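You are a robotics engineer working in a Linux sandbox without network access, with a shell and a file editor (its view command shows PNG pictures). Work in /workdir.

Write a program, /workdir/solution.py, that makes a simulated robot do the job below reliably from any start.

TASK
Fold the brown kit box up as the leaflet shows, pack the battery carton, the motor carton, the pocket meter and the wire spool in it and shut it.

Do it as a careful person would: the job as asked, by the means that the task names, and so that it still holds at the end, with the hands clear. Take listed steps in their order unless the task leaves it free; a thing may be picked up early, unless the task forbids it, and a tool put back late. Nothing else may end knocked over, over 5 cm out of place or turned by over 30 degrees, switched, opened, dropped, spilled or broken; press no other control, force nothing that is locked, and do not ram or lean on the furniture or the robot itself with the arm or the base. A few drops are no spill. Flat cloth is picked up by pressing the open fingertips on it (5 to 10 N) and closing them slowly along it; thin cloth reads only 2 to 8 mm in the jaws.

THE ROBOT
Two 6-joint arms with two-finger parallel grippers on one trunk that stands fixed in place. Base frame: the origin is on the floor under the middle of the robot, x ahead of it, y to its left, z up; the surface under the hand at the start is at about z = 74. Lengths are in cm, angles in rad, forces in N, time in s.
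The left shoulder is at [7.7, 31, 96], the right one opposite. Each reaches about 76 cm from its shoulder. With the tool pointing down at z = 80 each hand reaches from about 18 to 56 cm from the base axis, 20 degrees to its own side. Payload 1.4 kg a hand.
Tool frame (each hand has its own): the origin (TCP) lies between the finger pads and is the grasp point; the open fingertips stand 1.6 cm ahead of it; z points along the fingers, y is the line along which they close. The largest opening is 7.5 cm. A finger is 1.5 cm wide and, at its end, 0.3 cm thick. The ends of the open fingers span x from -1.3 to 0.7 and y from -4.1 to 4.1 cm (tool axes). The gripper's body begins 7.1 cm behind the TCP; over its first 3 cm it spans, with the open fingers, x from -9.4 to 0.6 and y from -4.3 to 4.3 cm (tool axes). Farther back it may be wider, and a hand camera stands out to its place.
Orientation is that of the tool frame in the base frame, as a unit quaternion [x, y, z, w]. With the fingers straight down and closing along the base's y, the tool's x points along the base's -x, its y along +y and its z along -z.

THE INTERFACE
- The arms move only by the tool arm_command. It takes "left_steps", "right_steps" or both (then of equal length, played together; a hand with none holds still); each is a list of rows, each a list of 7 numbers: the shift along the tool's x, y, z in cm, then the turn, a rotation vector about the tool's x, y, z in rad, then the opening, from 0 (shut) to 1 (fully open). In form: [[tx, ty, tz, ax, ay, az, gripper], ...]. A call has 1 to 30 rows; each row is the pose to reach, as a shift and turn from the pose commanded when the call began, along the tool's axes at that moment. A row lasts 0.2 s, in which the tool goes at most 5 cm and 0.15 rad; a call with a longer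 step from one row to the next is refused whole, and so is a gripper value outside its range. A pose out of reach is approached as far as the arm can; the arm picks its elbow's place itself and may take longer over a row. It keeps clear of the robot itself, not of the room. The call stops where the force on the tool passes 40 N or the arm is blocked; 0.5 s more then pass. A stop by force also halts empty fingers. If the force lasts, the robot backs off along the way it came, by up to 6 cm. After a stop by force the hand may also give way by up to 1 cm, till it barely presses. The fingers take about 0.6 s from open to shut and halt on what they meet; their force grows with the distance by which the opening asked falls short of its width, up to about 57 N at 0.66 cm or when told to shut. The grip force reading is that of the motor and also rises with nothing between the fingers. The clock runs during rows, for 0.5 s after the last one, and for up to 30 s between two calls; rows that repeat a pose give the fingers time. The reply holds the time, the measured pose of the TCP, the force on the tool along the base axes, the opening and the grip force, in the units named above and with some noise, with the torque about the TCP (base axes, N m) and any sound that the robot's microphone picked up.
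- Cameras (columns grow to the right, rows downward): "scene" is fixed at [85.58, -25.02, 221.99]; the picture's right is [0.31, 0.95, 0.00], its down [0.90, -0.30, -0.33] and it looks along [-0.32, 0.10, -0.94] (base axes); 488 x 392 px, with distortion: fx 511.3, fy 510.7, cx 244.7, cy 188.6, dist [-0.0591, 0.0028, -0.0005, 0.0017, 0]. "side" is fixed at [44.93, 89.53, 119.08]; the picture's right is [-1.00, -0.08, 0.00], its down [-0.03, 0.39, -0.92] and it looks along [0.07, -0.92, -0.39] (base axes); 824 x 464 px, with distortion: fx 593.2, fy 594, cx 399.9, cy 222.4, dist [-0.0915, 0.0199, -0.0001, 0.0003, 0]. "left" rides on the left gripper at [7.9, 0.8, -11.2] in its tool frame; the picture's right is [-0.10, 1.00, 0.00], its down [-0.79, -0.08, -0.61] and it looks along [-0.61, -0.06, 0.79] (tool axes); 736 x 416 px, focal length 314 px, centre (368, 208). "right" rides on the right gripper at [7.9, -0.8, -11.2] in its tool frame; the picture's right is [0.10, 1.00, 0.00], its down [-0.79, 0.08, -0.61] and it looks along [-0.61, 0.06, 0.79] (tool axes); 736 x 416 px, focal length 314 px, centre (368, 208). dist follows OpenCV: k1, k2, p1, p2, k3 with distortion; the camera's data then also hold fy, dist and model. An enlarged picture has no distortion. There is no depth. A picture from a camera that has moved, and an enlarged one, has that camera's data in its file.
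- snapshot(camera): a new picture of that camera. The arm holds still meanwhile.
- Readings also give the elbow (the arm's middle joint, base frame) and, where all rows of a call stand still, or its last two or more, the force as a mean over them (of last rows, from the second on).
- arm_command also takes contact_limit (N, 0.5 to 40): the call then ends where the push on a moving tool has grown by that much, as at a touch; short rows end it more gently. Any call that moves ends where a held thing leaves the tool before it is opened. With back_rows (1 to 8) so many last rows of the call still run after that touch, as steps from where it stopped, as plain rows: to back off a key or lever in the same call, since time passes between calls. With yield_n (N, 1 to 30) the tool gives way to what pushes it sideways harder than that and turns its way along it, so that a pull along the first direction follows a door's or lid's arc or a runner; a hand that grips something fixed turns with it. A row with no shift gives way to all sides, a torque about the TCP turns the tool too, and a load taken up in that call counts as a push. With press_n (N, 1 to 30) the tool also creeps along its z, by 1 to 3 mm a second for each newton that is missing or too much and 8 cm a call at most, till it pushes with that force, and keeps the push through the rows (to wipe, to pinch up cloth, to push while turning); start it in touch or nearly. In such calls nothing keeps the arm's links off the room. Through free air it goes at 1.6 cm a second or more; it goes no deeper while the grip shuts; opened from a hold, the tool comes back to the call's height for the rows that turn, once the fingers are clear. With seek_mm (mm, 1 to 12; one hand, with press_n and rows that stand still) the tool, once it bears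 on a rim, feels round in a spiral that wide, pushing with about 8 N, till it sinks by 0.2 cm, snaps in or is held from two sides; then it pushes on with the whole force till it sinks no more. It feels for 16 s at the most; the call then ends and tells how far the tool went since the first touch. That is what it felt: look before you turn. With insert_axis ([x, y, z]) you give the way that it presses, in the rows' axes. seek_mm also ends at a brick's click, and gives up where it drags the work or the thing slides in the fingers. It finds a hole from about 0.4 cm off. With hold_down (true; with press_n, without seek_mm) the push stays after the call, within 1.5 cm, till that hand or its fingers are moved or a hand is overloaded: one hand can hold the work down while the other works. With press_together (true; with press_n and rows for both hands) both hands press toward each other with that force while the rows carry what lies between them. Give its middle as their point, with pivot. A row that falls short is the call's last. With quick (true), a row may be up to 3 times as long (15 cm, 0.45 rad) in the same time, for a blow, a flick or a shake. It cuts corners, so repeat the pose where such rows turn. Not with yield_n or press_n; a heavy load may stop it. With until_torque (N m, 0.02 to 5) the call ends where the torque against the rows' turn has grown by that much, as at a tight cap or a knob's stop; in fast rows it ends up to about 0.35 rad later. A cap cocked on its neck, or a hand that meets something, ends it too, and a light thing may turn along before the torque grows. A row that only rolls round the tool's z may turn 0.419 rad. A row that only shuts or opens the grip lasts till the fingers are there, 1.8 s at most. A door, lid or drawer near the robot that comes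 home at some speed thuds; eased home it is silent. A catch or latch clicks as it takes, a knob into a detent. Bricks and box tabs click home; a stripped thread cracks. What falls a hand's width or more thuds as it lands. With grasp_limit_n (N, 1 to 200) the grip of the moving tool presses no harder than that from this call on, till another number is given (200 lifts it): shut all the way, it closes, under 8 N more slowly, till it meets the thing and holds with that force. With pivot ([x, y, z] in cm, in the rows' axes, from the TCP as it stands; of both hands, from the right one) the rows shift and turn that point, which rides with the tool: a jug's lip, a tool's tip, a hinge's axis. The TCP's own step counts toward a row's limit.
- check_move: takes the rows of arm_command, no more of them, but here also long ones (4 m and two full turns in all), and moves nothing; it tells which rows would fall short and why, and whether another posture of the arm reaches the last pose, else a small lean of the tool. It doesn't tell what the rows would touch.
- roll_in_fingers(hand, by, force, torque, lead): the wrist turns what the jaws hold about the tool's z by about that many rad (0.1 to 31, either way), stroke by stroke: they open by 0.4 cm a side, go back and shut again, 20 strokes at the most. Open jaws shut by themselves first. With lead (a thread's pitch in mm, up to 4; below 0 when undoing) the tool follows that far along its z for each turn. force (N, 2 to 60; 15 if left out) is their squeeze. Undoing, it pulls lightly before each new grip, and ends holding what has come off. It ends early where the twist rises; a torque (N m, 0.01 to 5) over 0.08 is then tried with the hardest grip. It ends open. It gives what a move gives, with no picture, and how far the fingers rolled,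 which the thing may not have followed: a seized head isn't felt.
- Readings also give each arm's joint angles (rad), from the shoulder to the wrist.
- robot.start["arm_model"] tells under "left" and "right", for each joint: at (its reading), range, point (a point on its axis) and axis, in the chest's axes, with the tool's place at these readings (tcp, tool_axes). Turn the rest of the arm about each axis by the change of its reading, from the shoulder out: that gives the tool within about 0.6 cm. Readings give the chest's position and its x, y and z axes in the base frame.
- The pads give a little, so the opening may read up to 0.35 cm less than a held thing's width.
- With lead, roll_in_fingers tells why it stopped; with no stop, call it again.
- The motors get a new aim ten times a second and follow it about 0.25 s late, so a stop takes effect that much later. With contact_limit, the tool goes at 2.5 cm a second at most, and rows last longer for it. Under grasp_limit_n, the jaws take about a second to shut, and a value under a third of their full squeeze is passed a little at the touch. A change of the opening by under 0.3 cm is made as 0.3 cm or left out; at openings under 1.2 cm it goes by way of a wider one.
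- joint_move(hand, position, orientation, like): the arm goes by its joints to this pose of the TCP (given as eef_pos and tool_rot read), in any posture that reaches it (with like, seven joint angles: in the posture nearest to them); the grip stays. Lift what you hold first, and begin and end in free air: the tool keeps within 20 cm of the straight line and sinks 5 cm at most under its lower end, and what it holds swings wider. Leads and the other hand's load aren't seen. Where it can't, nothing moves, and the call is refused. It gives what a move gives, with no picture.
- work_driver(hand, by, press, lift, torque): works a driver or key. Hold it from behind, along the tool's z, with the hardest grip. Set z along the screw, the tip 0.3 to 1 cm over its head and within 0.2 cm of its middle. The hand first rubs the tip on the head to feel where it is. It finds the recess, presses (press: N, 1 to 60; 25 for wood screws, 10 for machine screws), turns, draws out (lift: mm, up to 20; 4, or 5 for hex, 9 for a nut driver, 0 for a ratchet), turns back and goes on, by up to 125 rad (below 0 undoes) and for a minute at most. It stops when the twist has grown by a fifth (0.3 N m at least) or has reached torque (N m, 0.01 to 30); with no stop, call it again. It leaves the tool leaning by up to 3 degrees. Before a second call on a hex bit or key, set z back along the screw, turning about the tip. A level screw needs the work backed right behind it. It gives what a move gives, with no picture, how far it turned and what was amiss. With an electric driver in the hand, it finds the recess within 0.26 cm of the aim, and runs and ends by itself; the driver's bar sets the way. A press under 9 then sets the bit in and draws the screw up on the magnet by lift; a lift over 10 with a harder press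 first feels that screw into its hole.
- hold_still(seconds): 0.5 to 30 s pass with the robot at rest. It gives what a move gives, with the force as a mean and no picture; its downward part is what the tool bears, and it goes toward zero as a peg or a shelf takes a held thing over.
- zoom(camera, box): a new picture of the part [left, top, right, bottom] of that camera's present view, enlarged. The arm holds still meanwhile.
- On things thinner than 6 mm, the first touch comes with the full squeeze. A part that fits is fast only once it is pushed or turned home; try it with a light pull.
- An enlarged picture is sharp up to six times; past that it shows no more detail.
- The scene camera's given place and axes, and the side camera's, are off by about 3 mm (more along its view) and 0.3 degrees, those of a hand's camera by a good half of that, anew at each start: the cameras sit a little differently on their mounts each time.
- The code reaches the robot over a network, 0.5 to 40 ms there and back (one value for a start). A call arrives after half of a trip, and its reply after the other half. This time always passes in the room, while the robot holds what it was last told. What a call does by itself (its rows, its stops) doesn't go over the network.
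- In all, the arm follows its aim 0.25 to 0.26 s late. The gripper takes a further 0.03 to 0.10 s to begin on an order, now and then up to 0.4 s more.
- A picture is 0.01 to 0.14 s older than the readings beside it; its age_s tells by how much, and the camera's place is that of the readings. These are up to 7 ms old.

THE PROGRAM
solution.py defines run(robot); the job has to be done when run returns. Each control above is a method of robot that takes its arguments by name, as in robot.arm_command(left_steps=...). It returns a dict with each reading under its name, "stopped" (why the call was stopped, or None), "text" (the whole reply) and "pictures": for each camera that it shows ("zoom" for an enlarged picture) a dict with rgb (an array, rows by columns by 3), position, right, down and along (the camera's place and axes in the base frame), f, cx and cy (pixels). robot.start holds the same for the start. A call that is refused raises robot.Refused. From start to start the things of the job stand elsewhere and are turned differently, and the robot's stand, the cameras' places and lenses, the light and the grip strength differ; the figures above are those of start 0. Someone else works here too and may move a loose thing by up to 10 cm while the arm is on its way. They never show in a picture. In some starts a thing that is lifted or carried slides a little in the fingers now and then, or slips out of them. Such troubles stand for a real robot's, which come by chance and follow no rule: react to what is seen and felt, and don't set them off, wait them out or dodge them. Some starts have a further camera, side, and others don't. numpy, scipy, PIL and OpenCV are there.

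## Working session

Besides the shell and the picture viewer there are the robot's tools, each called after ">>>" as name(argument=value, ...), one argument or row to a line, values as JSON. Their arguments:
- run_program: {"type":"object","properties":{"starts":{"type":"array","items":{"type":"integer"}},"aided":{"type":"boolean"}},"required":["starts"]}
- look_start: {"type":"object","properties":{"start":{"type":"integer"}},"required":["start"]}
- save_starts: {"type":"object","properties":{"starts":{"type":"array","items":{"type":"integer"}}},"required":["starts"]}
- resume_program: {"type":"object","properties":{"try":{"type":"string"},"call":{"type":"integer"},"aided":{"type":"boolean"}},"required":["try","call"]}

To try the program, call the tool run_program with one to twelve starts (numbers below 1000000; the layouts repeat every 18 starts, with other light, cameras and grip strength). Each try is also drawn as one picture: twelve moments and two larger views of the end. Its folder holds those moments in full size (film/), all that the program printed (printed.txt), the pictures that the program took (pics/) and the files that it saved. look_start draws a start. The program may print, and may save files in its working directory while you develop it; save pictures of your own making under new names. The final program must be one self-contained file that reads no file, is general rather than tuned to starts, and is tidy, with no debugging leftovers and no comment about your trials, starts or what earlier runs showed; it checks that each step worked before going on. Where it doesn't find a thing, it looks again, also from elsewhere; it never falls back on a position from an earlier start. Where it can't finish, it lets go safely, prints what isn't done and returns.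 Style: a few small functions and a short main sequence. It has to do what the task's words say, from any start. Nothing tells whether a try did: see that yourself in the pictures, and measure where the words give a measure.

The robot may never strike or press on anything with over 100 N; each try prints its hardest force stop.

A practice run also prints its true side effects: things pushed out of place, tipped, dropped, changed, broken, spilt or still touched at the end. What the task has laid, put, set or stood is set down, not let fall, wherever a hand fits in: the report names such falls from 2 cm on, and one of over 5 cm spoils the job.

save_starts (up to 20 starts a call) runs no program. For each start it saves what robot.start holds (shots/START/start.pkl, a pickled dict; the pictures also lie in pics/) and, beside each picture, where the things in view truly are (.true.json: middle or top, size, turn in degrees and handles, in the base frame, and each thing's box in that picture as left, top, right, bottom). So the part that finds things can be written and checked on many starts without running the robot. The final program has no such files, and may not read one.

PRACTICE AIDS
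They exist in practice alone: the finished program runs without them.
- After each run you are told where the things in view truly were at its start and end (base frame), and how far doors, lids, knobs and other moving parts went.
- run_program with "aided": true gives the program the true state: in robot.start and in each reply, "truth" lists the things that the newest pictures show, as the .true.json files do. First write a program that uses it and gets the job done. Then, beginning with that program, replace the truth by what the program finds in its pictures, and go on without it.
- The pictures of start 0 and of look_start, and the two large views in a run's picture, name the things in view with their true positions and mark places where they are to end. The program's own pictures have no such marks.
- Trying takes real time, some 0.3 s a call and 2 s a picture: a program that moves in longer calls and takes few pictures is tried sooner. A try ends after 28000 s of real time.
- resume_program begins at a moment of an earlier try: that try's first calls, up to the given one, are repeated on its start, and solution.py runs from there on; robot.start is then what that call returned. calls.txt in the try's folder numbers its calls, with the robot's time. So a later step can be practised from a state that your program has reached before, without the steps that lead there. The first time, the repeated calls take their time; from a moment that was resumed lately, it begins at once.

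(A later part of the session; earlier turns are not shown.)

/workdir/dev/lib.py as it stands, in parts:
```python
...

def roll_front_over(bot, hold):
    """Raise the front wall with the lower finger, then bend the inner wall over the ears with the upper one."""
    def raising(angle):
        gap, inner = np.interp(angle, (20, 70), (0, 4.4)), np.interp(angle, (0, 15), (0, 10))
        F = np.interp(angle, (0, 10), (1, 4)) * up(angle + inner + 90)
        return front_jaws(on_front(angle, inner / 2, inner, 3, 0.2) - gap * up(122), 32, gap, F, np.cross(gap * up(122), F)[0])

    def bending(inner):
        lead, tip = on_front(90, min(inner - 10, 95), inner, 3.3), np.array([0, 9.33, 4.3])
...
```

>>> run_program(
  starts=[18,19,20,21,27,28],
  aided=true,
)

```text
start 18: the program ran to its end; ended at 327 s after 192 calls; force stops 0; side effects: none; picture: runs/093_start18/film.png
truly, at the start (base frame, cm): brown kit box middle [41.7, -27.0, 74.1], turned -170.0 degrees; battery carton middle [42.9, 27.7, 74.8], turned 105.0 degrees; brown kit box inside top [41.7, -27.2, 74.3], turned -170.0 degrees; motor carton middle [42.5, 6.3, 75.1], turned 75.0 degrees; pocket meter middle [68.8, 7.2, 75.0], turned -96.0 degrees; wire spool middle [46.1, 16.0, 75.0], turned -116.0 degrees; brown kit box right front ear middle [28.9, -17.3, 74.1], turned to -0.0 degrees (shut 90.0, open 0.0); brown kit box wall top middle [39.3, -12.9, 74.1], turned to -0.0 degrees (shut 90.0, open 0.0); brown kit box inner wall middle [38.9, -10.2, 74.1], turned to 0.0 degrees (shut 90.0, open 0.0); brown kit box front wall middle [39.8, -15.6, 74.1], turned to -0.0 degrees (shut 90.0, open 0.0); brown kit box right side middle [30.8, -28.9, 74.1], turned to 0.0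 degrees (shut 90.0, open 0.0); brown kit box left front ear middle [50.6, -13.6, 74.1], turned to -0.0 degrees (shut 90.0, open 0.0); brown kit box left side middle [52.6, -25.2, 74.1], turned to 0.0 degrees (shut 90.0, open 0.0); brown kit box right back ear middle [32.8, -40.2, 74.1], turned to 0.0 degrees (shut 90.0, open 0.0); brown kit box back wall middle [43.7, -38.4, 74.1], turned to -0.0 degrees (shut 90.0, open 0.0); brown kit box left back ear middle [54.5, -36.5, 74.1], turned to 0.0 degrees (shut 90.0, open 0.0)
truly, at the end (base frame, cm): brown kit box middle [41.7, -27.0, 74.1], turned -170.0 degrees; battery carton middle [47.7, 28.9, 74.8], turned -179.0 degrees; brown kit box inside top [41.7, -27.2, 74.3], turned -170.0 degrees; motor carton middle [33.3, 28.9, 75.1], turned 180.0 degrees; pocket meter middle [68.8, 7.2, 75.0], turned -96.0 degrees; wire spool middle [40.6, 28.9, 75.0], turned -92.0 degrees; brown kit box right lid wing middle [35.6, -51.3, 74.1], turned to 0.0 degrees (shut 90.0, open 0.0); brown kit box right back ear middle [32.8, -40.2, 74.1], turned to 0.0 degrees (shut 90.0, open 0.0); brown kit box lid middle [45.5, -49.3, 74.1], turned to 0.0 degrees (shut 90.0, open 0.0); brown kit box lid flap middle [47.3, -59.8, 74.1], turned to 0.0 degrees (shut 90.0, open 0.0); brown kit box back wall middle [43.7, -38.4, 74.1], turned to -0.0 degrees (shut 90.0, open 0.0); brown kit box right side middle [30.8, -28.9, 74.1], turned to 0.0 degrees (shut 90.0, open 0.0); brown kit box left lid wing middle [55.5, -48.0, 74.1], turned to 0.0 degrees (shut 90.0, open 0.0); brown kit box left back ear middle [54.5, -36.5, 74.1], turned to 0.0 degrees (shut 90.0, open 0.0); brown kit box right front ear middle [28.9, -17.3, 74.1], turned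 to -0.0 degrees (shut 90.0, open 0.0); brown kit box left side middle [52.6, -25.2, 74.1], turned to 0.0 degrees (shut 90.0, open 0.0)
truly, parts that move: brown kit box right front ear turns from 90 (shut) to 0 (open) degrees: -0 at the start, -0 to -0 on the way, -0 at the end; brown kit box wall top turns from 90 (shut) to 0 (open) degrees: -0 at the start, -0 to -0 on the way, -0 at the end; brown kit box inner wall turns from 90 (shut) to 0 (open) degrees: 0 at the start, 0 to 0 on the way, 0 at the end; brown kit box front wall turns from 90 (shut) to 0 (open) degrees: -0 at the start, -0 to -0 on the way, -0 at the end; brown kit box right side turns from 90 (shut) to 0 (open) degrees: 0 at the start, 0 to 0 on the way, 0 at the end; brown kit box left front ear turns from 90 (shut) to 0 (open) degrees: -0 at the start, -0 to -0 on the way, -0 at the end; brown kit box left side turns from 90 (shut) to 0 (open) degrees: 0 at the start, 0 to 0 on the way, 0 at the end; brown kit box right back ear turns from 90 (shut) to 0 (open) degrees: 0 at the start, 0 to 0 on the way, 0 at the end

start 19: the program ran to its end; ended at 869 s after 445 calls; force stops 0; side effects: none; picture: runs/093_start19/film.png
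truly, at the start (base frame, cm): brown kit box middle [32.0, -14.7, 74.1], turned 169.0 degrees; battery carton middle [28.2, 15.5, 74.8], turned -8.0 degrees; brown kit box inside top [31.9, -14.9, 74.3], turned 169.0 degrees; motor carton middle [30.6, 25.7, 75.1], turned 96.0 degrees; pocket meter middle [40.6, 16.7, 75.0], turned -72.0 degrees; wire spool middle [44.7, 36.9, 75.0], turned 178.0 degrees; brown kit box right front ear middle [23.4, -1.0, 74.1], turned to -0.0 degrees (shut 90.0, open 0.0); brown kit box front wall middle [34.2, -3.3, 74.1], turned to -0.0 degrees (shut 90.0, open 0.0); brown kit box wall top middle [34.8, -0.7, 74.1], turned to -0.0 degrees (shut 90.0, open 0.0); brown kit box inner wall middle [35.3, 2.0, 74.1], turned to 0.0 degrees (shut 90.0, open 0.0); brown kit box right side middle [21.1, -12.5, 74.1], turned to 0.0 degrees (shut 90.0, open 0.0); brown kit box left front ear middle [45.1, -5.4, 74.1], turned to -0.0 degrees (shut 90.0, open 0.0); brown kit box left side middle [42.8, -16.9, 74.1], turned to 0.0 degrees (shut 90.0, open 0.0); brown kit box right back ear middle [18.9, -23.8, 74.1], turned to 0.0 degrees (shut 90.0, open 0.0); brown kit box back wall middle [29.7, -26.1, 74.1], turned to -0.0 degrees (shut 90.0, open 0.0); brown kit box left back ear middle [40.5, -28.2, 74.1], turned to 0.0 degrees (shut 90.0, open 0.0)
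truly, at the end (base frame, cm): brown kit box middle [36.1, -6.7, 74.1], turned -178.0 degrees; battery carton middle [40.8, 29.9, 74.8], turned 0.0 degrees; brown kit box inside top [36.1, -6.9, 74.3], turned -178.0 degrees; motor carton middle [47.8, 30.1, 75.1], turned 180.0 degrees; pocket meter middle [33.8, 30.2, 75.0], turned 0.0 degrees; wire spool middle [44.7, 36.9, 75.0], turned 178.0 degrees; brown kit box lid flap middle [37.4, -39.9, 74.2], turned to 0.0 degrees (shut 90.0, open 0.0); brown kit box right lid wing middle [26.9, -30.0, 74.2], turned to 0.1 degrees (shut 90.0, open 0.0); brown kit box lid middle [36.9, -29.3, 74.1], turned to -0.0 degrees (shut 90.0, open 0.0); brown kit box left lid wing middle [47.0, -29.3, 74.2], turned to 0.5 degrees (shut 90.0, open 0.0); brown kit box right back ear middle [30.3, -15.7, 76.7], turned to 92.0 degrees (shut 90.0, open 0.0); brown kit box back wall middle [36.5, -18.3, 74.1], turned to 0.0 degrees (shut 90.0, open 0.0); brown kit box left back ear middle [43.1, -15.3, 77.2], turned to 89.6 degrees (shut 90.0, open 0.0)
truly, parts that move: brown kit box right front ear turns from 90 (shut) to 0 (open) degrees: -0 at the start, -26.5 to 150.5 on the way, 85.7 at the end; brown kit box front wall turns from 90 (shut) to 0 (open) degrees: -0 at the start, -0 to 90.6 on the way, 49 at the end; brown kit box wall top turns from 90 (shut) to 0 (open) degrees: -0 at the start, -0.1 to 97.3 on the way, 51.3 at the end; brown kit box inner wall turns from 90 (shut) to 0 (open) degrees: 0 at the start, -0.1 to 108.7 on the way, 59.1 at the end; brown kit box right side turns from 90 (shut) to 0 (open) degrees: 0 at the start, 0 to 145.7 on the way, 86.1 at the end; brown kit box left front ear turns from 90 (shut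) to 0 (open) degrees: -0 at the start, -0 to 152 on the way, 96.6 at the end; brown kit box left side turns from 90 (shut) to 0 (open) degrees: 0 at the start, 0 to 121 on the way, 74.1 at the end; brown kit box right back ear turns from 90 (shut) to 0 (open) degrees: 0 at the start, -26.5 to 162.1 on the way, 92 at the end

start 20: the program ran to its end; ended at 1081 s after 543 calls; force stops 3, the hardest at 40 N; side effects: none; picture: runs/093_start20/film.png
truly, at the start (base frame, cm): brown kit box middle [38.2, -5.9, 74.1], turned 150.0 degrees; battery carton middle [38.7, 26.8, 74.8], turned -158.0 degrees; brown kit box inside top [38.1, -6.0, 74.3], turned 150.0 degrees; motor carton middle [66.0, 28.5, 75.1], turned 178.0 degrees; pocket meter middle [30.0, 33.0, 75.0], turned -50.0 degrees; wire spool middle [54.7, 14.3, 75.0], turned 92.0 degrees; brown kit box right side middle [28.5, -0.4, 74.1], turned to 0.0 degrees (shut 90.0, open 0.0); brown kit box right back ear middle [22.9, -10.4, 74.1], turned to 0.0 degrees (shut 90.0, open 0.0); brown kit box right front ear middle [34.4, 9.8, 74.1], turned to -0.0 degrees (shut 90.0, open 0.0); brown kit box back wall middle [32.4, -15.9, 74.1], turned to -0.0 degrees (shut 90.0, open 0.0); brown kit box front wall middle [43.9, 4.2, 74.1], turned to -0.0 degrees (shut 90.0, open 0.0); brown kit box wall top middle [45.3, 6.6, 74.1], turned to -0.0 degrees (shut 90.0, open 0.0); brown kit box right lid wing middle [18.0, -20.8, 74.1], turned to 0.0 degrees (shut 90.0, open 0.0); brown kit box inner wall middle [46.6, 8.9, 74.1], turned to -0.0 degrees (shut 90.0, open 0.0); brown kit box left side middle [47.8, -11.3, 74.1], turned to 0.0 degrees (shut 90.0, open 0.0); brown kit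 box lid middle [27.0, -25.5, 74.1], turned to 0.0 degrees (shut 90.0, open 0.0)
truly, at the end (base frame, cm): brown kit box middle [38.2, -6.0, 74.2], turned -175.0 degrees; battery carton middle [41.7, 29.3, 74.8], turned 180.0 degrees; brown kit box inside top [38.2, -6.2, 74.3], turned -175.0 degrees; motor carton middle [55.5, 29.3, 75.1], turned -179.0 degrees; pocket meter middle [48.6, 28.7, 75.0], turned 0.0 degrees; wire spool middle [34.9, 29.2, 75.0], turned 12.0 degrees; brown kit box lid flap middle [40.9, -39.1, 74.2], turned to 0.0 degrees (shut 90.0, open 0.0); brown kit box right lid wing middle [30.0, -29.7, 74.2], turned to 0.2 degrees (shut 90.0, open 0.0); brown kit box lid middle [40.0, -28.6, 74.1], turned to 0.0 degrees (shut 90.0, open 0.0); brown kit box left lid wing middle [50.1, -28.1, 74.2], turned to 0.9 degrees (shut 90.0, open 0.0); brown kit box right back ear middle [32.8, -15.0, 76.7], turned to 96.5 degrees (shut 90.0, open 0.0); brown kit box back wall middle [39.1, -17.6, 74.2], turned to -0.0 degrees (shut 90.0, open 0.0)
truly, parts that move: brown kit box right side turns from 90 (shut) to 0 (open) degrees: 0 at the start, 0 to 145.8 on the way, 85.8 at the end; brown kit box right back ear turns from 90 (shut) to 0 (open) degrees: 0 at the start, -26.4 to 164.6 on the way, 96.5 at the end; brown kit box right front ear turns from 90 (shut) to 0 (open) degrees: -0 at the start, -26.4 to 150.5 on the way, 85.5 at the end; brown kit box back wall turns from 90 (shut) to 0 (open) degrees: -0 at the start, -1.4 to 1.2 on the way, -0 at the end; brown kit box front wall turns from 90 (shut) to 0 (open) degrees: -0 at the start, -0 to 90.6 on the way, 48.5 at the end; brown kit box wall top turns from 90 (shut) to 0 (open) degrees: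 -0 at the start, -0.2 to 96.8 on the way, 50 at the end; brown kit box right lid wing turns from 90 (shut) to 0 (open) degrees: 0 at the start, 0 to 0.2 on the way, 0.2 at the end; brown kit box inner wall turns from 90 (shut) to 0 (open) degrees: -0 at the start, -0.1 to 109.9 on the way, 58 at the end

start 21: the program ran to its end; ended at 782 s after 439 calls; force stops 0; side effects: kit box on the floor; picture: runs/093_start21/film.png
truly, at the start (base frame, cm): brown kit box middle [48.1, -15.3, 74.1], turned -175.0 degrees; battery carton middle [38.4, 19.2, 74.8], turned 78.0 degrees; brown kit box inside top [48.1, -15.5, 74.3], turned -175.0 degrees; motor carton middle [42.7, 9.0, 75.1], turned -166.0 degrees; pocket meter middle [55.1, 16.1, 75.0], turned 149.0 degrees; wire spool middle [55.1, 24.9, 75.0], turned -73.0 degrees; brown kit box right front ear middle [36.0, -4.6, 74.1], turned to -0.0 degrees (shut 90.0, open 0.0); brown kit box right side middle [37.0, -16.3, 74.1], turned to 0.0 degrees (shut 90.0, open 0.0); brown kit box front wall middle [47.0, -3.8, 74.1], turned to -0.0 degrees (shut 90.0, open 0.0); brown kit box wall top middle [46.8, -1.1, 74.1], turned to -0.0 degrees (shut 90.0, open 0.0); brown kit box inner wall middle [46.5, 1.6, 74.1], turned to 0.0 degrees (shut 90.0, open 0.0); brown kit box right back ear middle [38.1, -27.8, 74.1], turned to 0.0 degrees (shut 90.0, open 0.0); brown kit box back wall middle [49.1, -26.8, 74.1], turned to -0.0 degrees (shut 90.0, open 0.0); brown kit box left front ear middle [58.0, -2.6, 74.1], turned to -0.0 degrees (shut 90.0, open 0.0); brown kit box left side middle [59.1, -14.3, 74.1], turned to 0.0 degrees (shut 90.0, open 0.0); brown kit box right lid wing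 middle [40.1, -39.1, 74.1], turned to 0.0 degrees (shut 90.0, open 0.0)
truly, at the end (base frame, cm): brown kit box middle [42.7, -6.7, 0.2], turned 135.0 degrees; battery carton middle [47.8, 29.5, 74.8], turned 178.0 degrees; brown kit box inside top [42.6, -6.8, 0.3], turned 135.0 degrees; motor carton middle [40.9, 29.6, 75.1], turned 180.0 degrees; pocket meter middle [33.8, 29.7, 75.0], turned 90.0 degrees; wire spool middle [54.2, 29.4, 75.0], turned -29.0 degrees
truly, parts that move: brown kit box right front ear turns from 90 (shut) to 0 (open) degrees: -0 at the start, -0 to 1 on the way, 1 at the end; brown kit box right side turns from 90 (shut) to 0 (open) degrees: 0 at the start, -0.1 to 0.9 on the way, -0.1 at the end; brown kit box front wall turns from 90 (shut) to 0 (open) degrees: -0 at the start, -0 to 1.1 on the way, 0.8 at the end; brown kit box wall top turns from 90 (shut) to 0 (open) degrees: -0 at the start, -0 to 0.2 on the way, 0.1 at the end; brown kit box inner wall turns from 90 (shut) to 0 (open) degrees: 0 at the start, 0 to 0.1 on the way, 0.1 at the end; brown kit box right back ear turns from 90 (shut) to 0 (open) degrees: 0 at the start, 0 to 0.4 on the way, 0.4 at the end; brown kit box back wall turns from 90 (shut) to 0 (open) degrees: -0 at the start, -1.5 to 0.3 on the way, 0.1 at the end; brown kit box left front ear turns from 90 (shut) to 0 (open) degrees: -0 at the start, -2.7 to 0.1 on the way, -0.8 at the end

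start 27: the program ran to its end; ended at 537 s after 311 calls; force stops 1, the hardest at 40 N; side effects: none; picture: runs/093_start27/film.png
truly, at the start (base frame, cm): brown kit box middle [50.0, -6.8, 74.1], turned -176.0 degrees; battery carton middle [59.3, 39.2, 74.8], turned 123.0 degrees; brown kit box inside top [50.0, -7.0, 74.3], turned -176.0 degrees; motor carton middle [35.0, 23.3, 75.1], turned -31.0 degrees; pocket meter middle [57.6, 18.9, 75.0], turned 29.0 degrees; wire spool middle [45.3, 21.3, 75.0], turned 89.0 degrees; brown kit box right side middle [39.0, -7.6, 74.1], turned to 0.0 degrees (shut 90.0, open 0.0); brown kit box right front ear middle [38.2, 4.1, 74.1], turned to -0.0 degrees (shut 90.0, open 0.0); brown kit box right back ear middle [39.8, -19.1, 74.1], turned to 0.0 degrees (shut 90.0, open 0.0); brown kit box front wall middle [49.2, 4.7, 74.1], turned to -0.0 degrees (shut 90.0, open 0.0); brown kit box wall top middle [49.1, 7.4, 74.1], turned to -0.0 degrees (shut 90.0, open 0.0); brown kit box inner wall middle [48.9, 10.1, 74.1], turned to 0.0 degrees (shut 90.0, open 0.0); brown kit box back wall middle [50.8, -18.4, 74.1], turned to -0.0 degrees (shut 90.0, open 0.0); brown kit box right lid wing middle [41.5, -30.4, 74.1], turned to 0.0 degrees (shut 90.0, open 0.0); brown kit box left side middle [61.1, -6.1, 74.1], turned to 0.0 degrees (shut 90.0, open 0.0); brown kit box left front ear middle [60.3, 5.6, 74.1], turned to -0.0 degrees (shut 90.0, open 0.0)
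truly, at the end (base frame, cm): brown kit box middle [40.9, -7.9, 74.2], turned -173.0 degrees; battery carton middle [33.7, 30.1, 74.8], turned 89.0 degrees; brown kit box inside top [40.9, -8.1, 74.3], turned -173.0 degrees; motor carton middle [48.7, 29.9, 75.1], turned -1.0 degrees; pocket meter middle [55.4, 30.2, 75.0], turned 0.0 degrees; wire spool middle [41.6, 29.8, 75.0], turned 108.0 degrees; brown kit box right lid wing middle [33.5, -31.9, 74.2], turned to 0.1 degrees (shut 90.0, open 0.0); brown kit box lid flap middle [44.7, -41.0, 74.2], turned to 0.0 degrees (shut 90.0, open 0.0); brown kit box lid middle [43.5, -30.4, 74.1], turned to 0.0 degrees (shut 90.0, open 0.0); brown kit box right back ear middle [31.3, -20.7, 74.2], turned to 0.2 degrees (shut 90.0, open 0.0); brown kit box left lid wing middle [53.5, -29.6, 74.2], turned to 0.4 degrees (shut 90.0, open 0.0); brown kit box back wall middle [42.2, -19.4, 74.2], turned to -0.0 degrees (shut 90.0, open 0.0)
truly, parts that move: brown kit box right side turns from 90 (shut) to 0 (open) degrees: 0 at the start, 0 to 0.3 on the way, 0.3 at the end; brown kit box right front ear turns from 90 (shut) to 0 (open) degrees: -0 at the start, -0 to -0 on the way, 0 at the end; brown kit box right back ear turns from 90 (shut) to 0 (open) degrees: 0 at the start, 0 to 0.3 on the way, 0.2 at the end; brown kit box front wall turns from 90 (shut) to 0 (open) degrees: -0 at the start, -0 to 0.4 on the way, 0.3 at the end; brown kit box wall top turns from 90 (shut) to 0 (open) degrees: -0 at the start, -0.1 to -0 on the way, -0.1 at the end; brown kit box inner wall turns from 90 (shut) to 0 (open) degrees: 0 at the start, 0 to 0 on the way, -0 at the end; brown kit box back wall turns from 90 (shut) to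 0 (open) degrees: -0 at the start, -0.3 to 0.2 on the way, -0 at the end; brown kit box right lid wing turns from 90 (shut) to 0 (open) degrees: 0 at the start, 0 to 0.1 on the way, 0.1 at the end

start 28: the program ran to its end; ended at 906 s after 464 calls; force stops 0; side effects: none; picture: runs/093_start28/film.png
truly, at the start (base frame, cm): brown kit box middle [40.9, -27.3, 74.1], turned -150.0 degrees; battery carton middle [57.0, 2.2, 74.8], turned -44.0 degrees; brown kit box inside top [41.0, -27.4, 74.3], turned -150.0 degrees; motor carton middle [30.0, 5.4, 75.1], turned 64.0 degrees; pocket meter middle [39.5, 2.7, 75.0], turned -92.0 degrees; wire spool middle [48.7, 20.9, 75.0], turned 106.0 degrees; brown kit box front wall middle [35.2, -17.2, 74.1], turned to -0.0 degrees (shut 90.0, open 0.0); brown kit box wall top middle [33.8, -14.8, 74.1], turned to -0.0 degrees (shut 90.0, open 0.0); brown kit box right front ear middle [25.5, -22.6, 74.1], turned to -0.0 degrees (shut 90.0, open 0.0); brown kit box inner wall middle [32.5, -12.5, 74.1], turned to 0.0 degrees (shut 90.0, open 0.0); brown kit box right side middle [31.4, -32.8, 74.1], turned to 0.0 degrees (shut 90.0, open 0.0); brown kit box left front ear middle [44.7, -11.6, 74.1], turned to -0.0 degrees (shut 90.0, open 0.0); brown kit box left side middle [50.5, -21.7, 74.1], turned to 0.0 degrees (shut 90.0, open 0.0); brown kit box back wall middle [46.7, -37.3, 74.1], turned to -0.0 degrees (shut 90.0, open 0.0); brown kit box right back ear middle [37.1, -42.7, 74.1], turned to 0.0 degrees (shut 90.0, open 0.0); brown kit box left back ear middle [56.3, -31.7, 74.1], turned to 0.0 degrees (shut 90.0, open 0.0)
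truly, at the end (base frame, cm): brown kit box middle [38.5, -9.0, 74.2], turned -177.0 degrees; battery carton middle [55.0, 30.6, 74.8], turned 0.0 degrees; brown kit box inside top [38.5, -9.2, 74.3], turned -177.0 degrees; motor carton middle [48.4, 30.3, 75.1], turned 0.0 degrees; pocket meter middle [41.4, 30.5, 75.0], turned -1.0 degrees; wire spool middle [34.6, 30.5, 75.0], turned 134.0 degrees; brown kit box lid flap middle [40.3, -42.2, 74.2], turned to 0.1 degrees (shut 90.0, open 0.0); brown kit box right lid wing middle [29.7, -32.5, 74.2], turned to 0.1 degrees (shut 90.0, open 0.0); brown kit box lid middle [39.7, -31.6, 74.1], turned to 0.0 degrees (shut 90.0, open 0.0); brown kit box left lid wing middle [49.8, -31.4, 74.2], turned to 0.8 degrees (shut 90.0, open 0.0); brown kit box right back ear middle [33.0, -18.1, 76.5], turned to 90.6 degrees (shut 90.0, open 0.0); brown kit box back wall middle [39.1, -20.6, 74.2], turned to -0.0 degrees (shut 90.0, open 0.0); brown kit box left back ear middle [45.6, -17.4, 77.2], turned to 91.2 degrees (shut 90.0, open 0.0)
truly, parts that move: brown kit box front wall turns from 90 (shut) to 0 (open) degrees: -0 at the start, -0 to 90.6 on the way, 47.3 at the end; brown kit box wall top turns from 90 (shut) to 0 (open) degrees: -0 at the start, -0.1 to 96.8 on the way, 50.5 at the end; brown kit box right front ear turns from 90 (shut) to 0 (open) degrees: -0 at the start, -71.4 to 146.7 on the way, 87.2 at the end; brown kit box inner wall turns from 90 (shut) to 0 (open) degrees: 0 at the start, -0.1 to 109.6 on the way, 59.4 at the end; brown kit box right side turns from 90 (shut) to 0 (open) degrees: 0 at the start, 0 to 158.7 on the way, 90.2 at the end; brown kit box left front ear turns from 90 (shut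) to 0 (open) degrees: -0 at the start, -0 to 147.2 on the way, 91.6 at the end; brown kit box left side turns from 90 (shut) to 0 (open) degrees: 0 at the start, 0 to 125 on the way, 74.7 at the end; brown kit box back wall turns from 90 (shut) to 0 (open) degrees: -0 at the start, -2.1 to 0.8 on the way, -0 at the end
```

```bash
cd /workdir; ./V 093 "== [!FEDl]|!!" 200 30
```

```text
--- 093_start18
== ! clear_table: there is no way to move the pocket meter [955, 867]
== ! clear_table: there is no way to move the pocket meter [955, 867]
== ! clear_table: there is no way to move the pocket meter [955, 867]
== ! clear_table: there is no way to move the pocket meter [955, 867]
== FAIL clear_table GivenUp()  [('attempt', 1484)]
== END BW=0 FW=0 IW=0 LBE=0 LFE=0 LLWg=0 LS=0 L=0 LF=0 RBE=0 RFE=0 RLWg=0 RS=0 WT=-0
--- 093_start19
#328 !!  row 4 (left hand): the held thing left the tool
== lock_front call 333 t=683
== ! lock_front: the tabs did not click [1227]
== ! lock_front: the tabs did not click [1227]
== ! lock_front: the tabs did not click [1227]
== ! lock_front: the tabs did not click [1227]
== FAIL lock_front GivenUp()  [('attempt', 1484)]
== END BW=0 FW=49 IW=59 LBE=90 LFE=97 LLWg=0 LS=74 L=0 LF=0 RBE=92 RFE=86 RLWg=0 RS=86 WT=51
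--- 093_start20
#135 !!  row 1 (left hand): the held thing left the tool
== ! clear_table: the battery carton is not in the jaws [955, 866, 891, 916, 908, 286]
#243 !!  row 3 (right hand): the force on the tool passed its limit at 40 N (the readings are from after the stop)
== ! fold_near_side: stopped in row 3 (right hand): the force on the tool passed its limit at 40 N (the readings are from after the stop)
#324 !!  row 2 (left hand): the force on the tool passed its limit at 40 N (the readings are from after the stop)
== ! fold_ear: stopped in row 2 (left hand): the force on the tool passed its limit at 40 N (the readings are from after the stop)
#390 !!  row 2 (right hand): the force on the tool passed its limit at 40 N (the readings are from after the stop)
== ! fold_front: stopped in row 2 (right hand): the force on the tool passed its limit at 40 N (the readings are from after the stop)
== lock_front call 431 t=896
== ! lock_front: the tabs did not click [1227]
== ! lock_front: the tabs did not click [1227]
== ! lock_front: the tabs did not click [1227]
== ! lock_front: the tabs did not click [1227]
== FAIL lock_front GivenUp()  [('attempt', 1484)]
== END BW=0 FW=48 IW=58 LBE=90 LFE=91 LLWg=1 LS=73 L=0 LF=0 RBE=96 RFE=86 RLWg=0 RS=86 WT=50
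--- 093_start21
== ! clear_table: a finger came down on the pocket meter [955, 866, 890, 900]
== ! fold_far_side: the right hand cannot reach [ 51.6 -13.6  74.6] [1074, 270, 263]
== ! fold_far_side: the right hand cannot reach [ 50.3 -13.4  74.6] [1074, 270, 263]
#301 !!  row 11 (right hand): the arm was blocked
== ! fold_far_side: stopped in row 11 (right hand): the arm was blocked
#352 !! ['heard: thud, thud'] None
== ! fold_near_side: a side wall is not in the jaws [1085, 1057, 282, 286]
== ! fold_near_side: the box is not to be seen [1083, 977, 961, 566]
== ! fold_near_side: the box is not to be seen [1083, 977, 961, 566]
== ! fold_near_side: the box is not to be seen [1083, 977, 961, 566]
== FAIL fold_near_side GivenUp()  [('attempt', 1484)]
== END BW=0 FW=1 IW=0 LBE=-1 LFE=-1 LLWg=0 LS=77 L=0 LF=0 RBE=0 RFE=1 RLWg=0 RS=0 WT=0
--- 093_start27
== ! fold_far_side: the right hand cannot reach [ 50.9 -10.7  74.6] [1074, 270, 263]
#224 !!  row 3 (right hand): the force on the tool passed its limit at 40 N (the readings are from after the stop)
== ! fold_far_side: stopped in row 3 (right hand): the force on the tool passed its limit at 40 N (the readings are from after the stop)
== ! fold_far_side: the right hand cannot reach [ 50.2 -10.6  74.6] [1074, 270, 263]
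== ! fold_far_side: the right hand cannot reach [ 50.  -10.8  74.6] [1074, 270, 263]
== FAIL fold_far_side GivenUp()  [('attempt', 1484)]
== END BW=0 FW=0 IW=0 LBE=0 LFE=0 LLWg=0 LS=78 L=0 LF=0 RBE=0 RFE=0 RLWg=0 RS=0 WT=-0
--- 093_start28
== lock_front call 352 t=719
== ! lock_front: the tabs did not click [1227]
== ! lock_front: the tabs did not click [1227]
== ! lock_front: the tabs did not click [1227]
== ! lock_front: the tabs did not click [1227]
== FAIL lock_front GivenUp()  [('attempt', 1484)]
== END BW=0 FW=47 IW=59 LBE=91 LFE=92 LLWg=1 LS=75 L=0 LF=0 RBE=91 RFE=87 RLWg=0 RS=90 WT=50
```

```bash
cd /workdir && for r in 093_start19 093_start28 089_start11; do echo $r; sed -n '/== fold_front/,/== lock_front/p' runs/$r/log.txt | tail -n 19 | sed -E 's/^(#[0-9]+) [a-z_<>]+\./\1 /; s/roll_front_o//; s/\|r g.*//' | cut -c1-170; sed -n '/== lock_front/,$p' runs/$r/log.txt | sed -n 2,10p | cut -c1-150; done
```

```text
093_start19
#317 :1205 FW=30 IW=8 WT=9 B-0.2,-0.8,0.0 y-0 t0 |l g0.78 1.0,16.3,4.8 e0.0,-0.5,0.8 F0,2,-2 
#318 :1205 FW=57 B-0.2,-0.8,0.0 y-0 t0 |l g3.50 0.9,14.3,5.3 e-0.1,-0.6,0.6 F3,2,-3 
#319 :1205 FW=84 LFE=89 RFE=89 B-0.2,-0.8,0.0 y-0 t0 |l g4.40 0.9,10.5,5.5 e-0.1,-0.6,0.6 F-1,3,1 
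#320 :1205 FW=91 IW=13 WT=16 B-0.2,-0.8,0.0 y-0 t0 |l g4.74 0.9,8.7,4.4 e-0.1,-0.7,0.1 F5,1,1 
#321 :1205 RFE=92 WT=42 B-0.2,-0.8,0.0 y-0 t0 |l g4.74 0.8,8.5,3.9 e-0.2,-0.8,-0.4 F-1,2,3 
#322 :1205 RFE=94 WT=72 B-0.2,-0.8,0.0 y-0 t0 |l g4.45 0.9,8.9,3.5 e-0.1,-0.5,-0.8 F-3,1,4 
#323 :1205 FW=86 IW=15 RFE=89 RS=90 WT=94 B-0.2,-0.8,0.0 y-0 t0 |l g4.16 0.8,9.4,3.6 e-0.2,0.1,-0.7 F-1,1,5 
#324 :1205 IW=31 WT=92 B-0.2,-0.8,0.0 y-0 t0 |l g3.86 0.8,9.3,3.4 e-0.2,0.0,-0.2 F-1,0,6 
#325 :1205 FW=88 IW=40 WT=97 B-0.2,-0.8,0.0 y-0 t0 |l g3.30 0.9,8.9,2.4 e-0.1,-0.5,-0.3 F2,-2,4 
#326 :1205 IW=47 B-0.2,-0.8,0.0 y-0 t0 |l g3.63 0.9,8.7,0.1 e-0.1,-0.7,-1.9 F3,-3,5 
#327 :1205  B-0.2,-0.8,0.0 y-0 t0 |l g3.90 0.8,8.9,0.0 e-0.2,-0.5,-0.3 F-2,3,16 
#328 !! ['stopped in row 4 (left hand): the held thing left the tool; the commanded pose is now the measured one'] stopped in row 4 (left hand): the held thing left the t
#329 :1205 IW=79 WT=85 B-0.2,-0.8,0.0 y-0 t0 |l g2.14 0.8,8.5,0.2 e-0.2,-0.9,-0.2 F-7,7,2 
#329 :1205  B-0.2,-0.8,0.0 y-0 t0 |l g2.14 0.8,8.5,0.2 e-0.2,-0.9,-0.2 F-7,7,2 
#330 :1207 IW=109 WT=72 B-0.2,-0.8,0.0 y-0 t0 |l g0.86 0.8,8.6,0.3 e-0.2,-0.8,-0.1 F3,-3,-1
#331 :1208  B-0.2,-0.8,0.0 y-0 t0 |l g0.86 0.8,8.6,0.2 e-0.2,-0.8,-0.2 F1,-1,1
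#332 :1209  B-0.2,-0.8,0.0 y-0 t0 |l g3.78 1.0,8.6,0.9 e0.0,0.1,-0.1 F-6,5,1
#333 :1210  B-0.3,-0.8,0.0 y-0 t0 |l g3.78 1.0,13.5,7.8 e0.0,0.0,-0.2 F-7,6,-0 
== lock_front call 333 t=683
#334 look_at_w.look:960  B-0.3,-0.8,0.0 y-0 t0 |l g3.78 38.8,5.1,8.7 e0.0,0.0,-0.3 F6,-4,-2
#335 look_at_w.look:960  B-0.3,-0.8,0.0 y-0 t0 |l g3.78 25.2,50.9,20.0 e0.2,-0.1,0.0 F1,0,-1
#336 look_at_w.look:960 FW=50 IW=58 LFE=85 LS=77 RFE=86 RS=86 WT=50 B-1.1,-0.8,0.1 y1 t0 |r g5.95 43.7,-8.4,8.0 e-0.4,-0.2,-1.0 F-2,-0,-3
#337 look_at_w.look:960  B-1.1,-0.8,0.1 y1 t0 |r g5.95 24.9,-51.7,20.6 e-0.1,0.3,0.6 F2,-1,-1
#339 run.lock_front:1220  |l g0.00 0.0,8.6,7.0 e0.0,0.0,0.0 F-2,1,-1
#340 run.lock_front:1220  |l g0.00 0.1,8.5,6.4 e0.1,-0.1,0.3 F-3,6,2
#341 run.lock_front:1222 FW=66 IW=64 LFE=110 LS=90 RS=88 WT=53 |l g0.00 0.1,7.0,4.9 e0.1,-1.6,-0.2 F-0,-2,8
#342 run.lock_front:1222 LS=92 RFE=88 |l g0.00 0.0,7.0,4.6 e0.0,-1.6,-0.5 F-2,0,18
#343 run.lock_front:1222  |l g0.00 -0.1,7.0,4.5 e-0.1,-1.6,-0.6 F-1,-1,24
093_start28
#335 hold_far_sid:1178  B-0.3,-0.6,0.0 y-0 t0 
#336 hold_far_sid:1179 LS=86 B-0.2,-0.7,0.0 y-0 t0 
#337 :1205 FW=31 IW=7 WT=8 B-0.2,-0.7,0.0 y-0 t0 |l g0.82 1.0,16.4,4.7 e0.0,-0.4,0.7 F2,1,-2 
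#338 :1205 FW=57 B-0.2,-0.7,0.0 y-0 t0 |l g3.53 0.9,14.4,5.3 e-0.1,-0.5,0.6 F1,2,-1 
#339 :1205 FW=85 LFE=89 RFE=89 B-0.2,-0.7,0.0 y-0 t0 |l g4.42 0.8,10.5,5.6 e-0.2,-0.6,0.7 F-4,3,3 
#340 :1205 FW=91 IW=13 WT=16 B-0.2,-0.7,0.0 y-0 t0 |l g4.75 0.9,8.5,4.3 e-0.1,-0.8,0.0 F2,2,3 
#341 :1205 LFE=91 RFE=92 WT=40 B-0.2,-0.7,0.0 y-0 t0 |l g4.49 0.9,8.5,4.0 e-0.1,-0.8,-0.3 F1,0,4 
#342 :1205 FW=84 LFE=89 RFE=89 WT=76 B-0.2,-0.7,0.0 y-0 t0 |l g4.49 0.9,9.1,3.4 e-0.1,-0.2,-0.9 F-2,0,4 
#343 :1205 FW=82 LS=90 RS=90 WT=93 B-0.2,-0.7,0.0 y-0 t0 |l g4.19 0.9,9.5,3.6 e-0.1,0.2,-0.7 F-8,5,7 
#344 :1205 IW=19 WT=91 B-0.2,-0.7,0.0 y-0 t0 |l g3.99 0.9,9.2,4.0 e-0.1,-0.1,0.3 F1,-1,9 
#345 :1205 FW=85 IW=31 WT=89 B-0.2,-0.7,0.0 y-0 t0 |l g3.30 0.9,9.1,3.6 e-0.1,-0.3,0.9 F1,0,9 
#346 :1205 FW=89 IW=48 WT=97 B-0.2,-0.7,0.0 y-0 t0 |l g3.63 0.9,8.6,0.0 e-0.1,-0.8,-2.0 F-2,2,4 
#347 :1205  B-0.2,-0.7,0.0 y-0 t0 |l g3.89 0.8,8.9,-0.3 e-0.2,-0.5,-0.6 F0,-0,15 
#348 :1205 IW=68 WT=92 B-0.2,-0.7,0.0 y-0 t0 |l g2.41 0.8,8.3,0.1 e-0.2,-1.1,-0.3 F7,-6,-2 
#349 :1207 IW=110 WT=71 B-0.2,-0.7,0.0 y-0 t0 |l g0.86 0.9,8.5,0.2 e-0.1,-0.9,-0.3 F3,-2,-3
#350 :1208  B-0.2,-0.7,0.0 y-0 t0 |l g0.89 0.8,8.5,0.1 e-0.2,-0.9,-0.4 F3,-3,0
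#351 :1209  B-0.2,-0.7,0.0 y-0 t0 |l g3.70 0.7,8.5,0.9 e-0.3,0.0,-0.1 F2,-2,-2
#352 :1210  B-0.3,-0.6,0.0 y-0 t0 |l g3.70 0.9,13.4,7.8 e-0.1,-0.1,-0.2 F8,-7,-0 
== lock_front call 352 t=719
#353 look_at_w.look:960  B-0.3,-0.6,0.0 y-0 t0 |l g3.70 40.3,4.0,8.7 e-0.2,0.1,-0.3 F0,-1,-2
#354 look_at_w.look:960  B-0.3,-0.6,0.0 y-0 t0 |l g3.70 25.0,51.0,19.9 e0.0,0.0,-0.1 F3,2,0
#355 look_at_w.look:960 FW=50 IW=58 LFE=84 LS=78 WT=49 B-0.6,-0.5,0.1 y1 t0 |r g5.87 45.7,-9.4,8.6 e-0.3,-0.2,-0.4 F-3,-1,-2
#356 look_at_w.look:960  B-0.6,-0.5,0.1 y1 t0 |r g5.87 25.0,-51.9,20.1 e0.0,0.1,0.1 F2,-2,0
#358 run.lock_front:1220  |l g0.00 0.2,8.7,7.4 e0.2,0.1,0.4 F-2,3,-0
#359 run.lock_front:1220  |l g0.00 0.2,8.5,6.5 e0.2,-0.1,0.4 F5,-4,1
#360 run.lock_front:1222 FW=65 IW=62 LFE=106 LS=82 |l g0.00 0.3,7.3,5.2 e0.3,-1.3,0.1 F0,0,10
#361 run.lock_front:1222 FW=62 IW=66 LFE=101 LS=91 WT=54 |l g0.00 0.1,7.4,4.4 e0.1,-1.2,-0.7 F1,-2,17
#362 run.lock_front:1222 IW=69 WT=52 |l g0.00 0.1,7.4,4.3 e0.1,-1.2,-0.8 F-1,-0,23
089_start11
#343 hold_far_sid:1123  B-0.3,-0.5,0.0 y0 t0 
#344 hold_far_sid:1124 LS=88 B-0.2,-0.6,0.0 y0 t0 
#345 :1150 FW=32 IW=7 WT=8 B-0.2,-0.6,0.0 y0 t0 |l g0.84 1.0,16.2,4.8 e0.0,-0.6,0.8 F1,1,-2 
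#346 :1150 FW=58 B-0.2,-0.5,0.0 y0 t0 |l g3.45 1.0,14.4,5.5 e0.0,-0.5,0.8 F4,2,-5 
#347 :1150 FW=86 LFE=89 RFE=89 B-0.2,-0.5,0.0 y0 t0 |l g4.35 0.9,10.5,5.4 e-0.1,-0.6,0.5 F-5,4,5 
#348 :1150 FW=91 IW=13 WT=19 B-0.2,-0.5,0.0 y0 t0 |l g4.70 1.0,8.8,4.3 e0.0,-0.5,0.0 F-1,2,1 
#349 :1150 RFE=93 WT=45 B-0.2,-0.5,0.0 y0 t0 |l g4.70 0.9,8.6,3.9 e-0.1,-0.7,-0.4 F-1,2,4 
#350 :1150 RFE=95 WT=69 B-0.2,-0.5,0.0 y0 t0 |l g4.41 1.0,9.0,3.6 e0.0,-0.4,-0.7 F-6,2,6 
#351 :1150 LS=90 RFE=91 RS=90 WT=97 B-0.2,-0.5,0.0 y0 t0 |l g4.12 0.9,9.4,3.4 e-0.1,0.1,-0.9 F-0,-1,4 
#352 :1150 IW=23 B-0.2,-0.5,0.0 y0 t0 |l g3.83 0.9,9.3,3.4 e-0.1,0.0,-0.3 F1,-0,6 
#353 :1150 IW=32 B-0.2,-0.5,0.0 y0 t0 |l g3.33 0.9,9.0,2.8 e-0.1,-0.3,0.2 F-0,-1,6 
#354 :1150 FW=88 IW=49 B-0.2,-0.5,0.0 y0 t0 |l g3.57 1.0,9.0,0.2 e0.0,-0.4,-1.8 F2,-2,4 
#355 :1150  B-0.2,-0.5,0.0 y0 t0 |l g3.86 0.9,9.2,0.1 e-0.1,-0.2,-0.2 F-2,3,16 
#356 :1150 IW=68 WT=93 B-0.2,-0.5,0.0 y0 t0 |l g2.44 1.0,8.6,0.3 e0.0,-0.8,-0.1 F6,-5,-0 
#357 :1152 IW=108 WT=72 B-0.2,-0.5,0.0 y0 t0 |l g0.84 1.0,8.7,0.4 e0.0,-0.7,-0.1 F4,-3,-2
#358 :1153  B-0.2,-0.5,0.0 y0 t0 |l g0.90 1.0,8.6,0.4 e0.0,-0.8,-0.1 F4,-2,1
#359 :1154 IW=103 WT=76 B-0.2,-0.5,0.0 y0 t0 |l g3.71 0.8,8.7,0.8 e-0.2,0.2,-0.2 F0,-1,-1
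#360 :1155  B-0.2,-0.5,0.0 y0 t0 |l g3.71 0.9,13.5,7.9 e-0.1,0.0,-0.1 F7,-5,-1 
== lock_front call 360 t=644
#361 lock_fron.look:921  B-0.2,-0.5,0.0 y0 t0 |l g3.71 36.7,5.2,8.6 e-0.3,0.1,-0.4 F0,-0,-1
#362 lock_fron.look:921  B-0.2,-0.5,0.0 y0 t0 |l g3.71 25.3,50.7,20.2 e0.3,-0.3,0.2 F-3,-1,-0
#363 lock_fron.look:921  B-0.2,-0.5,0.0 y0 t0 |r g5.83 42.1,-8.2,8.7 e-0.2,0.0,-0.3 F-5,-2,-1
#364 lock_fron.look:921  B-0.2,-0.5,0.0 y0 t0 |r g5.83 25.1,-51.8,20.0 e0.1,0.2,0.0 F-0,1,-1
#366 run.lock_front:1164  |l g0.00 0.2,8.7,7.2 e0.2,0.1,0.2 F-2,1,1
#367 run.lock_front:1164  |l g0.00 0.2,8.5,6.4 e0.2,-0.1,0.3 F-0,-1,0
#368 !! ['heard: click, click'] None
#368 run.lock_front:1166 IW=98 WT=81 |l g0.00 -0.3,8.7,5.0 e-0.3,0.1,-0.1 F1,-1,10
#369 run.lock_front:1166 IW=90 WT=90 |l g0.00 -0.3,8.7,4.8 e-0.3,0.1,-0.3 F2,-1,17
```

```bash
cd /workdir && f(){ sed -n "/^#$2 /,/^#$3 /p" runs/$1/log.txt | sed -E 's/^(#[0-9]+) [a-z_<>]+\./\1 /; s/(!! ).*\] stopped in/\1/' | cut -c1-${4:-150}; }; grep -n "== " runs/093_start21/log.txt | cut -c1-120; awk '/== fold_far_side/{p=1} p' runs/093_start21/log.txt | sed -E 's/^(#[0-9]+) [a-z_<>]+\./\1 /' | cut -c1-140 | awk 'NR<14 || (NR>40 && NR<56)'; echo; f 093_start21 296 304; echo; f 093_start21 340 360
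```

```text
1:== calibrate call 0 t=0
71:== choose_workplace call 106 t=0
72:== clear_table call 108 t=0
118:== ! clear_table: a finger came down on the pocket meter [955, 866, 890, 900]
142:== fold_far_side call 187 t=0
180:== ! fold_far_side: the right hand cannot reach [ 51.6 -13.6  74.6] [1074, 270, 263]
220:== ! fold_far_side: the right hand cannot reach [ 50.3 -13.4  74.6] [1074, 270, 263]
253:== ! fold_far_side: stopped in row 11 (right hand): the arm was blocked; the commanded pose is now the measured one 
295:== fold_near_side call 344 t=610
322:== ! fold_near_side: a side wall is not in the jaws [1085, 1057, 282, 286]
338:== ! fold_near_side: the box is not to be seen [1083, 977, 961, 566]
353:== ! fold_near_side: the box is not to be seen [1083, 977, 961, 566]
368:== ! fold_near_side: the box is not to be seen [1083, 977, 961, 566]
377:== FAIL fold_near_side GivenUp()  [('attempt', 1484)]
378:== END BW=0 FW=1 IW=0 LBE=-1 LFE=-1 LLWg=0 LS=77 L=0 LF=0 RBE=0 RFE=1 RLWg=0 RS=-0 WT=0
== fold_far_side call 187 t=0
#189 slide_box:969  |r g7.49 -3.0,-4.2,6.5 e0.0,-0.2,0.0 F-3,-0,0
#190 slide_box:969  |r g7.49 -2.9,-4.1,1.3 e0.1,-0.1,0.0 F-0,-1,0
#191 slide_box:970  B-5.8,5.3,0.0 y0 t0 |r g7.49 -9.8,2.5,0.2 e0.6,-0.2,-0.1 F4,-1,8
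#192 slide_box:971  B-5.8,5.3,0.0 y0 t0 |r g7.49 -9.7,2.3,0.2 e0.1,-0.2,-0.1 F2,0,0
#193 look:960  B-5.8,5.3,0.0 y0 t0 |r g7.49 38.6,-13.7,8.9 e0.0,-0.1,-0.1 F-0,-0,-1
#194 look:960  B-5.8,5.3,0.0 y0 t0 |r g7.49 25.4,-52.1,20.0 e0.4,-0.1,0.0 F2,-1,1
#197 raise_side:1044  |r g7.22 7.7,-4.2,6.9 e0.1,-0.2,-0.1 F7,2,-1
#198 raise_side:1044  |r g7.22 7.6,-4.0,1.8 e0.0,0.0,0.0 F0,0,2
#199 pinch_side:1028  |r g7.22 7.2,-3.8,1.1 e-0.4,0.2,0.0 F-11,-1,1
#200 pinch_side:1029  |r g7.18 7.0,-4.0,0.0 e-0.6,0.0,-0.3 F2,1,15
#201 pinch_side:1030 LS=2 |r g4.64 8.9,-4.0,-0.1 e0.1,0.0,-0.4 F1,-0,15
#202 pinch_side:1031  |r g4.60 8.9,-4.0,-0.2 e0.1,0.0,-0.4 F0,-1,22
#229 let_go:377 LS=72 B-0.3,0.1,0.1 y-1 t0 |r g1.72 9.1,-4.5,0.3 e0.1,-0.2,0.0 F-1,-1,-1
#230 let_go:377 LS=68 B-1.2,0.3,0.1 y-0 t0 |r g1.72 8.7,-3.9,3.8 e-0.3,-0.2,-0.5 F-7,-2,-0
#231 let_go:380  B-1.3,0.2,0.1 y-0 t0 |r g1.72 51.4,-13.4,8.2 e-0.3,0.0,-0.8 F-4,-0,-1
#232 let_go:380  B-1.3,0.2,0.1 y-0 t0 |r g1.72 25.1,-52.1,20.0 e0.1,-0.1,0.0 F0,-0,1
#233 let_go:377  B-1.3,0.2,0.1 y-0 t0 |l g7.37 -11.5,63.0,20.0 e0.0,0.2,0.0 F0,0,-1
#234 let_go:377  B-1.3,0.2,0.1 y-0 t0 |l g7.37 -11.5,63.0,20.0 e0.0,0.2,0.0 F1,1,-1
#235 let_go:377  B-1.3,0.2,0.1 y-0 t0 |l g7.37 -11.5,62.9,23.7 e0.0,0.1,-0.3 F-0,-1,-2
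#236 let_go:380  B-1.3,0.2,0.1 y-0 t0 |l g7.37 25.0,51.1,19.9 e0.0,0.1,-0.1 F-0,0,-0
#239 raise_side:1044  |r g7.10 7.6,-4.3,7.2 e0.1,-0.3,0.2 F-2,-2,0
#240 raise_side:1044  |r g7.10 7.7,-4.1,2.0 e0.1,-0.1,0.2 F-1,-1,3
#241 pinch_side:1028  |r g7.10 7.2,-4.0,1.2 e-0.3,0.0,0.1 F-1,1,1
#242 pinch_side:1029  |r g7.06 6.7,-3.7,0.0 e-0.8,0.3,-0.2 F-9,-3,16
#243 pinch_side:1030  B1.0,0.0,0.0 y-0 t0 |r g4.56 8.3,-3.9,-0.1 e-0.5,0.1,-0.4 F-2,0,15
#244 pinch_side:1031  B1.2,0.0,0.0 y-0 t0 |r g3.51 7.9,-3.9,-0.1 e-1.0,0.1,-0.4 F-1,0,24
#245 pinch_side:1032 LS=83 B1.2,0.0,0.0 y-0 t0 |r g3.47 7.7,-4.1,-0.2 e-1.2,-0.1,-0.5 F-3,-0,24

#296 pinch_side:1030  B2.7,0.1,0.0 y-0 t0 |r g4.68 8.1,-4.0,0.0 e-0.6,0.0,-0.3 F-1,-1,16
#297 pinch_side:1031 LS=84 B3.1,0.2,0.0 y-0 t0 |r g3.59 8.0,-4.0,0.0 e-0.8,0.0,-0.3 F-0,0,25
#298 pinch_side:1032 LS=104 B3.1,0.2,0.0 y-0 t0 |r g3.51 7.8,-4.2,-0.2 e-1.1,-0.2,-0.5 F-4,1,23
#299 pinch_side:1037 LS=78 B3.1,0.2,0.0 y-0 t0 |r g5.42 8.0,-4.3,-0.3 e-0.8,-0.3,-0.6 F-1,-1,6
#300 raise_side:1049 LS=92 B3.2,0.2,0.0 y-0 t0 |r g3.43 8.2,-4.1,-0.1 e-0.6,-0.1,-0.3 F-5,-0,20
#301 !!  row 11 (right hand): the arm was blocked; the commanded pose is now the measured one
#301 raise_side:1052 LS=136 b~-0 B3.6,0.1,0.3 y-0 t1 |r g0.20 9.6,-4.0,3.0 e0.0,0.0,0.0 F0,1,-1
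== ! fold_far_side: stopped in row 11 (right hand): the arm was blocked; the commanded pose is now the measured one [1072, 1052, 274, 1554, 302, 312]
#302 let_go:377  B3.7,0.3,0.0 y-0 t0 |r g0.23 11.0,-3.6,1.1 e0.0,0.2,0.8 F-4,-2,7
#303 let_go:377 LS=124 B3.5,0.2,0.0 y-0 t0 |r g1.76 11.1,-3.6,1.2 e0.2,0.2,0.9 F-1,-1,4
#304 let_go:377 LS=106 B-1.2,-0.5,0.1 y1 t0 |r g1.72 7.4,-4.4,2.4 e-0.6,0.0,-0.6 F1,-1,-1

#340 fold_far_sid:1076  b~1 B-0.5,-0.4,0.2 y1 t1 |r g0.20 8.6,-4.0,0.6 e-0.3,0.0,0.0 F7,2,1
#341 fold_far_sid:1077  b~1 B-0.5,-0.4,0.2 y1 t1 |r g0.20 8.5,-4.0,0.5 e-0.4,0.0,-0.1 F-7,-4,2
#342 fold_far_sid:1077  b~2 B-0.5,-0.3,0.2 y1 t1 |r g0.20 8.4,-4.1,0.5 e-0.4,-0.1,-0.1 F-2,-4,1
#343 fold_far_sid:1078  b~2 B-0.5,-0.3,0.2 y1 t1 |r g0.20 8.5,-4.0,0.5 e-0.4,0.0,0.3 F-3,-2,3
#344 leave_side:1065  B-1.0,-0.5,0.0 y0 t0 |r g2.96 8.3,-4.0,4.8 e-0.5,0.0,-1.0 F3,2,-2
== fold_near_side call 344 t=610
#345 look:960  B-1.1,-0.6,0.1 y0 t0 |r g2.96 48.9,-11.9,8.0 e-0.5,-0.1,-1.0 F6,4,-0
#346 look:960  B-1.1,-0.6,0.1 y0 t0 |r g2.96 25.3,-52.2,20.5 e0.3,-0.2,0.5 F2,-2,0
#348 raise_side:1044  |r g6.86 -8.1,5.9,7.2 e-0.6,-0.1,0.2 F0,-1,0
#349 raise_side:1044  |r g6.86 -8.4,5.8,2.0 e-0.9,-0.2,0.2 F-0,0,1
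#350 pinch_side:1028  |r g6.86 -8.4,5.8,0.9 e-0.9,-0.2,-0.2 F3,3,-2
#351 pinch_side:1029  B-1.3,-0.1,4.4 y0 t32 |r g6.83 -8.9,5.7,-0.1 e-1.3,-0.3,-0.3 F-1,0,12
#352 !! ['heard: thud, thud'] None
#352 pinch_side:1030  B5.3,1.8,-73.9 y-45 t0 |r g4.64 -11.5,4.4,-2.4 e-2.7,-1.6,-2.7 F0,-0,2
#353 pinch_side:1031  B5.3,1.8,-73.9 y-45 t0 |r g3.43 -13.5,3.1,-4.3 e-4.6,-2.9,-4.5 F0,1,0
#354 pinch_side:1032  B5.3,1.8,-73.9 y-45 t0 |r g3.39 -10.7,4.5,-3.8 e-1.9,-1.5,-4.1 F-6,0,3
#355 pinch_side:1037  B5.3,1.8,-73.9 y-45 t0 |r g5.42 -10.8,5.1,-1.1 e-2.0,-0.9,-1.4 F1,2,-2
#356 pinch_side:1028  B5.3,1.8,-73.9 y-45 t0 |r g6.98 -8.4,5.7,1.1 e-0.8,-0.3,0.0 F1,-0,-0
#357 pinch_side:1029  B5.3,1.8,-73.9 y-45 t0 |r g6.98 -10.0,4.4,-2.5 e-2.5,-1.6,-2.7 F1,2,-0
#358 pinch_side:1030  B5.3,1.8,-73.9 y-45 t0 |r g4.56 -11.4,4.2,-2.5 e-2.7,-1.8,-2.8 F0,1,0
#359 pinch_side:1031  B5.3,1.8,-73.9 y-45 t0 |r g3.51 -13.4,3.0,-4.1 e-4.6,-3.0,-4.4 F-0,0,-0
#360 pinch_side:1032  B5.3,1.8,-73.9 y-45 t0 |r g3.47 -10.7,4.5,-3.8 e-1.9,-1.5,-4.1 F-5,1,2
```

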